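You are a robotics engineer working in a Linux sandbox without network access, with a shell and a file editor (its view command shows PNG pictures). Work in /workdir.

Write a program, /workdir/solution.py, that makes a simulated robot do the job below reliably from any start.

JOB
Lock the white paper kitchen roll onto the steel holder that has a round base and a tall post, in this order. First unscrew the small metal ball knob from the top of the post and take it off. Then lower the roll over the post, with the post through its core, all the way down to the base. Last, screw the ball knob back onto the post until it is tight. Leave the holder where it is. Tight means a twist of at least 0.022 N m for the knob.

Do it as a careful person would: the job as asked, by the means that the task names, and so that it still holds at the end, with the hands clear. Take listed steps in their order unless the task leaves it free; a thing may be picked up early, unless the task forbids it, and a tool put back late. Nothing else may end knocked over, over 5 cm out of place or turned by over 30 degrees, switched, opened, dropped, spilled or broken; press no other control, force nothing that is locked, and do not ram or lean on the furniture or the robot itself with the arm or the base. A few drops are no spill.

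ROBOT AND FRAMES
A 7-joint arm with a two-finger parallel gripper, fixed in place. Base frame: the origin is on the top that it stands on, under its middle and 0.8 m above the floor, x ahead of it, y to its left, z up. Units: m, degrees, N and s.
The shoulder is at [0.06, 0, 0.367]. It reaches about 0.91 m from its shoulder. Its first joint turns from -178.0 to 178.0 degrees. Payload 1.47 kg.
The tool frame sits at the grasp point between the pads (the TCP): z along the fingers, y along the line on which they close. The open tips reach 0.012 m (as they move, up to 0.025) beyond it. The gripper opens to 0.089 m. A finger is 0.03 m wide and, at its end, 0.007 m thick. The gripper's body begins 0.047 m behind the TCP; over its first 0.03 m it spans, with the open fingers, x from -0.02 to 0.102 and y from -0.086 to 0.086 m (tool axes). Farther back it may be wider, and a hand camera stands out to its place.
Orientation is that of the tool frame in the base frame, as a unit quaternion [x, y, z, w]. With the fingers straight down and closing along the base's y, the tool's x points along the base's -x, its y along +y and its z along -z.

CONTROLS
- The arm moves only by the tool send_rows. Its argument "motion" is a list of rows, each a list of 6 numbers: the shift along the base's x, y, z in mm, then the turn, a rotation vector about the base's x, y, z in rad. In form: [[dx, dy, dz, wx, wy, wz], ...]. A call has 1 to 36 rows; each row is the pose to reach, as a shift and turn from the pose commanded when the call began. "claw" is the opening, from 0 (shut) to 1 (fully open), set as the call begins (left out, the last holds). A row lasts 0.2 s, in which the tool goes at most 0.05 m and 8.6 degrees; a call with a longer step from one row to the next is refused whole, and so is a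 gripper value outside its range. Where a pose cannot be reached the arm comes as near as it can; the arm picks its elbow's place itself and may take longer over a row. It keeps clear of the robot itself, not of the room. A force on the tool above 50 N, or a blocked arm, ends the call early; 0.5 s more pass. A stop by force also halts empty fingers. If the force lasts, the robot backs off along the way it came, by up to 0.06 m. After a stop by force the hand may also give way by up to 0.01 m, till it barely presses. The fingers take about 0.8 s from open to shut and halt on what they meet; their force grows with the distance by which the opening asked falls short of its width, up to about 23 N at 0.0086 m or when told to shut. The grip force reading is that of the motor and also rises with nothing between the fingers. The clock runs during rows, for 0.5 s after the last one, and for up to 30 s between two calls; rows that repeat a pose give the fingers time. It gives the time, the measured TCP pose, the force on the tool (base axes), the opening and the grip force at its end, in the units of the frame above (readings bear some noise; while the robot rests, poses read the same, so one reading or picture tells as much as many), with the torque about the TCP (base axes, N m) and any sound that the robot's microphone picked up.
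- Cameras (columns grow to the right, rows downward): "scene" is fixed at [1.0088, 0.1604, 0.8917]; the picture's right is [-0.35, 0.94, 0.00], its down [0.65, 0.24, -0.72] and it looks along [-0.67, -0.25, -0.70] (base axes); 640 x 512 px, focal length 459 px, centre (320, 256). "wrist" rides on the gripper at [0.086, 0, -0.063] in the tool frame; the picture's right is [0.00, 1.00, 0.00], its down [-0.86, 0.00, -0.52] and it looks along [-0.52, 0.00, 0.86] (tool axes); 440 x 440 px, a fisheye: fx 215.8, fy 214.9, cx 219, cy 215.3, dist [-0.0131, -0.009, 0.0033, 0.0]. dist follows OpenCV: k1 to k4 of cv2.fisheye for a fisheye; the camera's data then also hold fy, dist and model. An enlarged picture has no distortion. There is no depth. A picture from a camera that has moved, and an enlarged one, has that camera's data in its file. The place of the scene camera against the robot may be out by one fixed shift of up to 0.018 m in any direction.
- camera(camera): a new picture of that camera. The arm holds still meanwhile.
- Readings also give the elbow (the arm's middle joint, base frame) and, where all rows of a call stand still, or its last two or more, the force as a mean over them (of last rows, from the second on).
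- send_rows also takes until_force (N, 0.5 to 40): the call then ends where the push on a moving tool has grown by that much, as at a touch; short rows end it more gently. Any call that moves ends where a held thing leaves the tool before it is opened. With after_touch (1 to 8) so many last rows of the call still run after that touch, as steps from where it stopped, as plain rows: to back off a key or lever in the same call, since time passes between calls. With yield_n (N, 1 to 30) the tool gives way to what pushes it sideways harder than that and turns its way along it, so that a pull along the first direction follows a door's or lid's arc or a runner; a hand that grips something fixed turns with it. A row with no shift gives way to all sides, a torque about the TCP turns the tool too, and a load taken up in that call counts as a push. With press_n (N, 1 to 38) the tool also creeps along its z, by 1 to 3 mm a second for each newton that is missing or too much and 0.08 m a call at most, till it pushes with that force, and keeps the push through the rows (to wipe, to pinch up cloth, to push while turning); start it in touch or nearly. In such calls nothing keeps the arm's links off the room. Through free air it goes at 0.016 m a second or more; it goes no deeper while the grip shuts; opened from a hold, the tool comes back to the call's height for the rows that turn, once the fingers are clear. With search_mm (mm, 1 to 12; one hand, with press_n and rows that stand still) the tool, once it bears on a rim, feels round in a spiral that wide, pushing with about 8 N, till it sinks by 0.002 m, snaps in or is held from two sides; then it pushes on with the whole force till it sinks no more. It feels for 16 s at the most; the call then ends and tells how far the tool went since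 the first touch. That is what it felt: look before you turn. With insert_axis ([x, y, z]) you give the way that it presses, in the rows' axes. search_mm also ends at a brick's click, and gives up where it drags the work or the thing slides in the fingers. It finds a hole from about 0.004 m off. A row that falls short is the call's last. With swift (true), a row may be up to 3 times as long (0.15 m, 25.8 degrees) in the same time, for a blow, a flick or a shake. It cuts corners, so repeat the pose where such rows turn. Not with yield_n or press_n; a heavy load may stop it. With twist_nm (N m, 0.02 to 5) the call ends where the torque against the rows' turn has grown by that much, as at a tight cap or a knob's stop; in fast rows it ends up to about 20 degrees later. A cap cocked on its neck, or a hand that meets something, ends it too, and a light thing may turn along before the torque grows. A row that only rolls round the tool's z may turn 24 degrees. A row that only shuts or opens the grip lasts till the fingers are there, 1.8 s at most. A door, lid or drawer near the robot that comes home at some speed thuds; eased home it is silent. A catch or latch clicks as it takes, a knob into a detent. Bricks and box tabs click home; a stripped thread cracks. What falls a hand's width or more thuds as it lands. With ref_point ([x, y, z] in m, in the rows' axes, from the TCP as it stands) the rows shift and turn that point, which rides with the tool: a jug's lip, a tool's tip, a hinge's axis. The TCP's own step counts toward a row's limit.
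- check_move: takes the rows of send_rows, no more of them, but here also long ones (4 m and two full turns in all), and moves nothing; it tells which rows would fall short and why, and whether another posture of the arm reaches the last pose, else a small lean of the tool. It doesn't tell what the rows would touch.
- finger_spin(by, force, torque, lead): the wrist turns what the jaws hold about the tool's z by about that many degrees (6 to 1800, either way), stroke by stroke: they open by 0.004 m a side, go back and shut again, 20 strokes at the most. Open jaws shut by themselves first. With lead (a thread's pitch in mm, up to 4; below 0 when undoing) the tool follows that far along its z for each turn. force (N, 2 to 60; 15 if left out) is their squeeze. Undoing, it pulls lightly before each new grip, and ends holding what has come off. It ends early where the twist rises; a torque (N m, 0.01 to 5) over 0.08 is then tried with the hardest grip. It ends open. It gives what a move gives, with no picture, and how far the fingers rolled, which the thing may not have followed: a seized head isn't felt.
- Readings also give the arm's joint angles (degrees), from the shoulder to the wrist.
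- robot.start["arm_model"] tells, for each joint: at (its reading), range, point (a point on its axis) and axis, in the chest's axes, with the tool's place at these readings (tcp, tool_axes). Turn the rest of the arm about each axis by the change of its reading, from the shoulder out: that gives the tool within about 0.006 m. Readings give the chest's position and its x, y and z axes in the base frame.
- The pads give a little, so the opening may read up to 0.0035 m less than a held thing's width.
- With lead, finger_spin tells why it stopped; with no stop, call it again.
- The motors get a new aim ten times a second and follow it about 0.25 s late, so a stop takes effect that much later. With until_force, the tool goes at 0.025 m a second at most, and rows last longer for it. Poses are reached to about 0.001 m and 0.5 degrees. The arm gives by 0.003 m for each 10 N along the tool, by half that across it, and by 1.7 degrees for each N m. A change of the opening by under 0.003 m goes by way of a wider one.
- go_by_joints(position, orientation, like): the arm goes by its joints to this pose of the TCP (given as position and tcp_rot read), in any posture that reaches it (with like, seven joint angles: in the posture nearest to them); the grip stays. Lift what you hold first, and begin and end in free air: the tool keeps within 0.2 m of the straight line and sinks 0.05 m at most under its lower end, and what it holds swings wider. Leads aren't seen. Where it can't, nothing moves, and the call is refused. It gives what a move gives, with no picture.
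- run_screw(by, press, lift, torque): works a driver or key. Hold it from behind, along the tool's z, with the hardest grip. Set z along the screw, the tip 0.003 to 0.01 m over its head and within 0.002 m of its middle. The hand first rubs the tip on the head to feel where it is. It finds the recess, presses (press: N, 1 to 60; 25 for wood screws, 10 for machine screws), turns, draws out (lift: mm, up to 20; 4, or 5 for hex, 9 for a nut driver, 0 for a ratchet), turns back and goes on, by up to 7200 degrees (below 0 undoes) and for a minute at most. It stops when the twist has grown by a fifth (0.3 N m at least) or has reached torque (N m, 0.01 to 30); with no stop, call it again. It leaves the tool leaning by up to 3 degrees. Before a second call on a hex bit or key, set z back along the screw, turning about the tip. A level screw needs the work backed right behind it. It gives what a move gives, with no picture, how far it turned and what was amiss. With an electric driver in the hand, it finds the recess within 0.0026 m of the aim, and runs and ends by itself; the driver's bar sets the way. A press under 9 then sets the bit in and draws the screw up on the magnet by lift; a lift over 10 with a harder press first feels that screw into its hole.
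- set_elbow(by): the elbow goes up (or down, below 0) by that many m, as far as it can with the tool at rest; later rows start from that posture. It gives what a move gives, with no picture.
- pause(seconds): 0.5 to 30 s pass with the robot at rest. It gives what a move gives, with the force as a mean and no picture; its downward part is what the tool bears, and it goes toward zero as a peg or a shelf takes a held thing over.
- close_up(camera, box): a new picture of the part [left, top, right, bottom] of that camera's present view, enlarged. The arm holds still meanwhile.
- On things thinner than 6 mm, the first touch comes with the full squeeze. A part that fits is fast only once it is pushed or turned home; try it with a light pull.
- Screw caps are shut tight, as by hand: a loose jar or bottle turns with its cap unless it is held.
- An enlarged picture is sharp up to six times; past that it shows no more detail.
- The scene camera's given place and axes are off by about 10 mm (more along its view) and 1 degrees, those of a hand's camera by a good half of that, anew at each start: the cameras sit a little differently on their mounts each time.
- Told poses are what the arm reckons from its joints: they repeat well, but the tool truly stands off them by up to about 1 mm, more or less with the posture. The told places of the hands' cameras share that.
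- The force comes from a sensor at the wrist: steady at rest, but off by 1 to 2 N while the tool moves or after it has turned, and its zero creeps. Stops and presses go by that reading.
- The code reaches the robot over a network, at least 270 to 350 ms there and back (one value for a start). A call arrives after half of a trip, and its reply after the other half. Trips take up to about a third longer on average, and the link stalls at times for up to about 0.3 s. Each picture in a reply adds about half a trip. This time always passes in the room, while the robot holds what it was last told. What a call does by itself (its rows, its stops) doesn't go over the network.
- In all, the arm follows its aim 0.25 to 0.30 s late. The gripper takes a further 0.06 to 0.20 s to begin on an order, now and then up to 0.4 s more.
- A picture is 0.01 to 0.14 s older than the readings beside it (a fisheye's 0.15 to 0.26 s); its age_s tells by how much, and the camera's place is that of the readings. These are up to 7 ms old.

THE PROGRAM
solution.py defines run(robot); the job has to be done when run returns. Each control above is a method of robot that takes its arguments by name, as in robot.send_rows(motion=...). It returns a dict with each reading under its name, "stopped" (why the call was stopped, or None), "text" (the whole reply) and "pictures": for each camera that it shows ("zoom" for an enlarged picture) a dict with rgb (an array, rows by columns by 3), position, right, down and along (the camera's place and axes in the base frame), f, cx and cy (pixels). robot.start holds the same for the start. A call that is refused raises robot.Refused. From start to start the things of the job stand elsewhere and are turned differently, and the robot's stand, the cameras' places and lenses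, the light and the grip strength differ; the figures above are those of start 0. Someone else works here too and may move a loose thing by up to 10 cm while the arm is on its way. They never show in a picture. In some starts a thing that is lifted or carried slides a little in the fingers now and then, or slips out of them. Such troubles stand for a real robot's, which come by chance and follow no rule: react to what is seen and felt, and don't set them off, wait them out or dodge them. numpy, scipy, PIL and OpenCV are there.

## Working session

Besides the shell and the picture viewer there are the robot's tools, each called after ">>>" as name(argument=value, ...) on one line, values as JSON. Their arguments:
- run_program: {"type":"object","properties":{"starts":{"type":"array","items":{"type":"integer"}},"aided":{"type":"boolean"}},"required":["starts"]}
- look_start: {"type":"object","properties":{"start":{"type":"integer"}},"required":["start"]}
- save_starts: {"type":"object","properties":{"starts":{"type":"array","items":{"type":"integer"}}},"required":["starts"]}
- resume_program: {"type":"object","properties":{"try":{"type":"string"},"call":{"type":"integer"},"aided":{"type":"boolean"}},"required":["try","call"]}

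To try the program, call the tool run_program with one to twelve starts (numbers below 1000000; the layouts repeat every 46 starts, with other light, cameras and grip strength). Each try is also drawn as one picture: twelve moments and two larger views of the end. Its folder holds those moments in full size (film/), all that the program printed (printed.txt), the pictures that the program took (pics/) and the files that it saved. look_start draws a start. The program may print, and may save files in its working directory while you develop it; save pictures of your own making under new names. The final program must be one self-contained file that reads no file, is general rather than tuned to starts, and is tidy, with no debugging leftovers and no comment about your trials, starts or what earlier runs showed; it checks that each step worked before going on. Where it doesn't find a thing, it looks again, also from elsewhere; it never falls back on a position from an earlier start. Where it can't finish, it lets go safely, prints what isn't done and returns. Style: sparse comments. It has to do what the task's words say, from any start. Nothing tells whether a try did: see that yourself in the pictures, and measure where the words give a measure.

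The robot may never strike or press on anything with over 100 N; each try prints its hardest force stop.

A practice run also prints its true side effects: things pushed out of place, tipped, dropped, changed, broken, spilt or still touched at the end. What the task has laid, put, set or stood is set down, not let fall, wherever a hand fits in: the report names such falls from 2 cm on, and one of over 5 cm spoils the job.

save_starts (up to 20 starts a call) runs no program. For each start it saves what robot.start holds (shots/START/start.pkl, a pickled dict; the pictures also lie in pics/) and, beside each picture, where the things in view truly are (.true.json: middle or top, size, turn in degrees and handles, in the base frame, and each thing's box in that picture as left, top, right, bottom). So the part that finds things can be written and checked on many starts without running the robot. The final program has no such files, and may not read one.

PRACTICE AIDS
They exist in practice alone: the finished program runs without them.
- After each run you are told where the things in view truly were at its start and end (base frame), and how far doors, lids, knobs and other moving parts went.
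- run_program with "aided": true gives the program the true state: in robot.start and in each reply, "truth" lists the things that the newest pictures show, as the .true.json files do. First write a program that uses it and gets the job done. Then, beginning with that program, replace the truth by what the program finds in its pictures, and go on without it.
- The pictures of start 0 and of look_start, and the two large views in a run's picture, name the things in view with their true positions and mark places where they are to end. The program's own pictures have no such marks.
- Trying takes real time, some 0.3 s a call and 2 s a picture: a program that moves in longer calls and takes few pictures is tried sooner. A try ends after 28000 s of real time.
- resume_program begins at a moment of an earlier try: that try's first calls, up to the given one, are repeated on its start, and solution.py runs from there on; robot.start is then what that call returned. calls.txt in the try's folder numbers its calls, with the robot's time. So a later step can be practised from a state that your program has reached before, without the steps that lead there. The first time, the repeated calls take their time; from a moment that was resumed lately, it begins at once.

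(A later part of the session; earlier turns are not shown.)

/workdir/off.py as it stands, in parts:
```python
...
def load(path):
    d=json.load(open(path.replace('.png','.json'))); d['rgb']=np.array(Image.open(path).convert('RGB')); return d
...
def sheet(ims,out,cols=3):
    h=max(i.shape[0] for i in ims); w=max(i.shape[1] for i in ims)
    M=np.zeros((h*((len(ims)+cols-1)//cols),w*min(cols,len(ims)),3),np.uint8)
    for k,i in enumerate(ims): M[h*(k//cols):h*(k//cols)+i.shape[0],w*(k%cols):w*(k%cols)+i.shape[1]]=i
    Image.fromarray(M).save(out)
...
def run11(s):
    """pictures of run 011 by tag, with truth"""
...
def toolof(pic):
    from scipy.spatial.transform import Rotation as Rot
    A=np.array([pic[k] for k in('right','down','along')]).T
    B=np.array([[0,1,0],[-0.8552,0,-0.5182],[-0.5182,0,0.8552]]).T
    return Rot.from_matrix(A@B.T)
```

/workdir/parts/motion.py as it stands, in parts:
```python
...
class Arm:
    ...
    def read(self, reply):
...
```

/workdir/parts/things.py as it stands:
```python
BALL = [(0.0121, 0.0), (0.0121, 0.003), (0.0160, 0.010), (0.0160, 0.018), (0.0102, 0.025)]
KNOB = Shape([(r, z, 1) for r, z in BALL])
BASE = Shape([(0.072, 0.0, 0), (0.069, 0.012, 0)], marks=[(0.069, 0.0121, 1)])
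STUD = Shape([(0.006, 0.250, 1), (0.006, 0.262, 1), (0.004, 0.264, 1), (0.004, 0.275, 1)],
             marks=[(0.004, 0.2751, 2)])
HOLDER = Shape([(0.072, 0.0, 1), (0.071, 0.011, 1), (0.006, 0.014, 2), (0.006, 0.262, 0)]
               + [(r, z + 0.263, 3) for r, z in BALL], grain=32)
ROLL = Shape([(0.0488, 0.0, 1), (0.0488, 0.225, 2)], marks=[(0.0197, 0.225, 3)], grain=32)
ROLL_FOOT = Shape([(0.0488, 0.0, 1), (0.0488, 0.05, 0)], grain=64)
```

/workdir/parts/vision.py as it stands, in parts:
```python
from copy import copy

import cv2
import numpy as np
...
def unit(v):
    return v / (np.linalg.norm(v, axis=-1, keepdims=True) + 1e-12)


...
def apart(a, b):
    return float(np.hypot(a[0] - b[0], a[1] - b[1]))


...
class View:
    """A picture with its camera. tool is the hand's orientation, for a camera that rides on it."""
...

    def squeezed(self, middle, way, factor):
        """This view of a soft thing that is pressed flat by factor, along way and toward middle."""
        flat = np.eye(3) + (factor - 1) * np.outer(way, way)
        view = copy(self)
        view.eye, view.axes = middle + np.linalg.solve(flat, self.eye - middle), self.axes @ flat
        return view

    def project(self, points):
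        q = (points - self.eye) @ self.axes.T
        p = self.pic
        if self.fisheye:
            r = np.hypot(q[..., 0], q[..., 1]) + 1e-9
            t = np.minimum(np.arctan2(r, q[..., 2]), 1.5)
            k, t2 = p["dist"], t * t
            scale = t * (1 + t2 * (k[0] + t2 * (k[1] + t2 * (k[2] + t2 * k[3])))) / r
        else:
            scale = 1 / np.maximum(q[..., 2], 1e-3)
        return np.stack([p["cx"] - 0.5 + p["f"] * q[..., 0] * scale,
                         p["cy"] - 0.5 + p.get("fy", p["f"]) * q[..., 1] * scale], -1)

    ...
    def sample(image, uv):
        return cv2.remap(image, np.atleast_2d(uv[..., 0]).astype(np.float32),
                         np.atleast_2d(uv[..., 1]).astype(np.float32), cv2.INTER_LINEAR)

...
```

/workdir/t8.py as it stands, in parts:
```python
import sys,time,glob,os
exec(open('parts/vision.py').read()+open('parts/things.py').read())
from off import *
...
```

```bash
cd /workdir; python3 - <<'E'
s=open('parts/vision.py').read()
a=s.index('    def squeezed('); b=s.index('    def project(')
s=s[:a]+'''    def squeezed(self, middle, factors):
        """This view of a soft thing that is scaled about middle by factors along the tool's axes."""
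        flat = self.tool.as_matrix() @ np.diag(factors) @ self.tool.as_matrix().T
        view = copy(self)
        view.eye, view.axes = middle + np.linalg.solve(flat, self.eye - middle), self.axes @ flat
        return view

'''+s[b:]
s+='''

def bare_table(views, cell=0.004):
    """Points of the table's plane, and how far the bare table reaches round each of them."""
    grid = np.mgrid[-0.4:0.95:cell, -0.8:0.8:cell, 0:1][..., 0].transpose(1, 2, 0)

    def near(image):
        return cv2.GaussianBlur(image.astype(np.float32), (0, 0), 0.016 / cell)

    maps = []
    for view in views:
        uv = view.project(grid)
        seen = view.sample(view.valid, uv) * (uv[..., 1] < 0.57 * len(view.rgb))
        seen *= unit(view.eye - grid)[..., 2] > 0.55
        tone = view.sample(np.log(view.rgb.astype(np.float32) + 15), uv)
        grey = cv2.GaussianBlur(tone.mean(2), (0, 0), 0.8)
        maps.append((view.eye, near(seen) > 0.9, grey - near(grey), tone))

    # Only what lies in the table's plane looks the same from two places.
    agree, votes = np.zeros(grid.shape[:2]), np.zeros(grid.shape[:2])
    for (eye1, seen1, a, _), (eye2, seen2, b, _) in combinations(maps, 2):
        if apart(eye1, eye2) > 0.08:
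            votes += seen1 & seen2
            agree += seen1 & seen2 & (near(a * b) > 0.8 * np.sqrt(near(a * a) * near(b * b)) + 0.004)
    bare = (agree >= 1) & (agree >= 0.4 * votes)
    return grid, cv2.distanceTransform(bare.astype(np.uint8), cv2.DIST_L2, 5) * cell, maps
'''
s=s.replace("from copy import copy\n","from copy import copy\nfrom itertools import combinations\n")
open('parts/vision.py','w').write(s)
E
cat > t9.py <<'E'
import sys,time,glob,os
exec(open('parts/vision.py').read()+open('parts/things.py').read())
from off import *
M=pickle.load(open('mounts.pkl','rb')); ims=[]
for s in M:
    m=M[s][0]; V=[]
    for tag,p,tr,g in run11(s):
        pic=load(g[0])
        if tag in ('high','cal','roll high'): V.append(View(pic,toolof(pic),m))
    t=time.time(); grid,room,maps=bare_table(V); print(s,round(time.time()-t,2),room.max())
    T=np.array([np.where(x[1][...,None],x[3],np.nan) for x in maps])
    import warnings; warnings.simplefilter('ignore')
    im=np.nan_to_num(np.exp(np.nanmedian(T,0))-15).clip(0,255).astype(np.uint8)
    im=cv2.resize(im,None,fx=1.5,fy=1.5); rr=cv2.resize(room,None,fx=1.5,fy=1.5)
    for lv,c in ((0.002,(255,0,0)),(0.06,(0,255,0))):
        cv2.drawContours(im,cv2.findContours((rr>lv).astype(np.uint8),cv2.RETR_LIST,cv2.CHAIN_APPROX_NONE)[0],-1,c,1)
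    ims.append(im)
sheet(ims,'pics/a.png',cols=4)
E
python3 t9.py
```

```text
0 0.08 0.14860158
4 0.07 0.0783628
5 0.08 0.1543008
6 0.08 0.14396277
11 0.08 0.164
14 0.08 0.1270884
15 0.07 0.1631504
16 0.07 0.13981399
17 0.07 0.164
31 0.07 0.132
34 0.07 0.13423878
```

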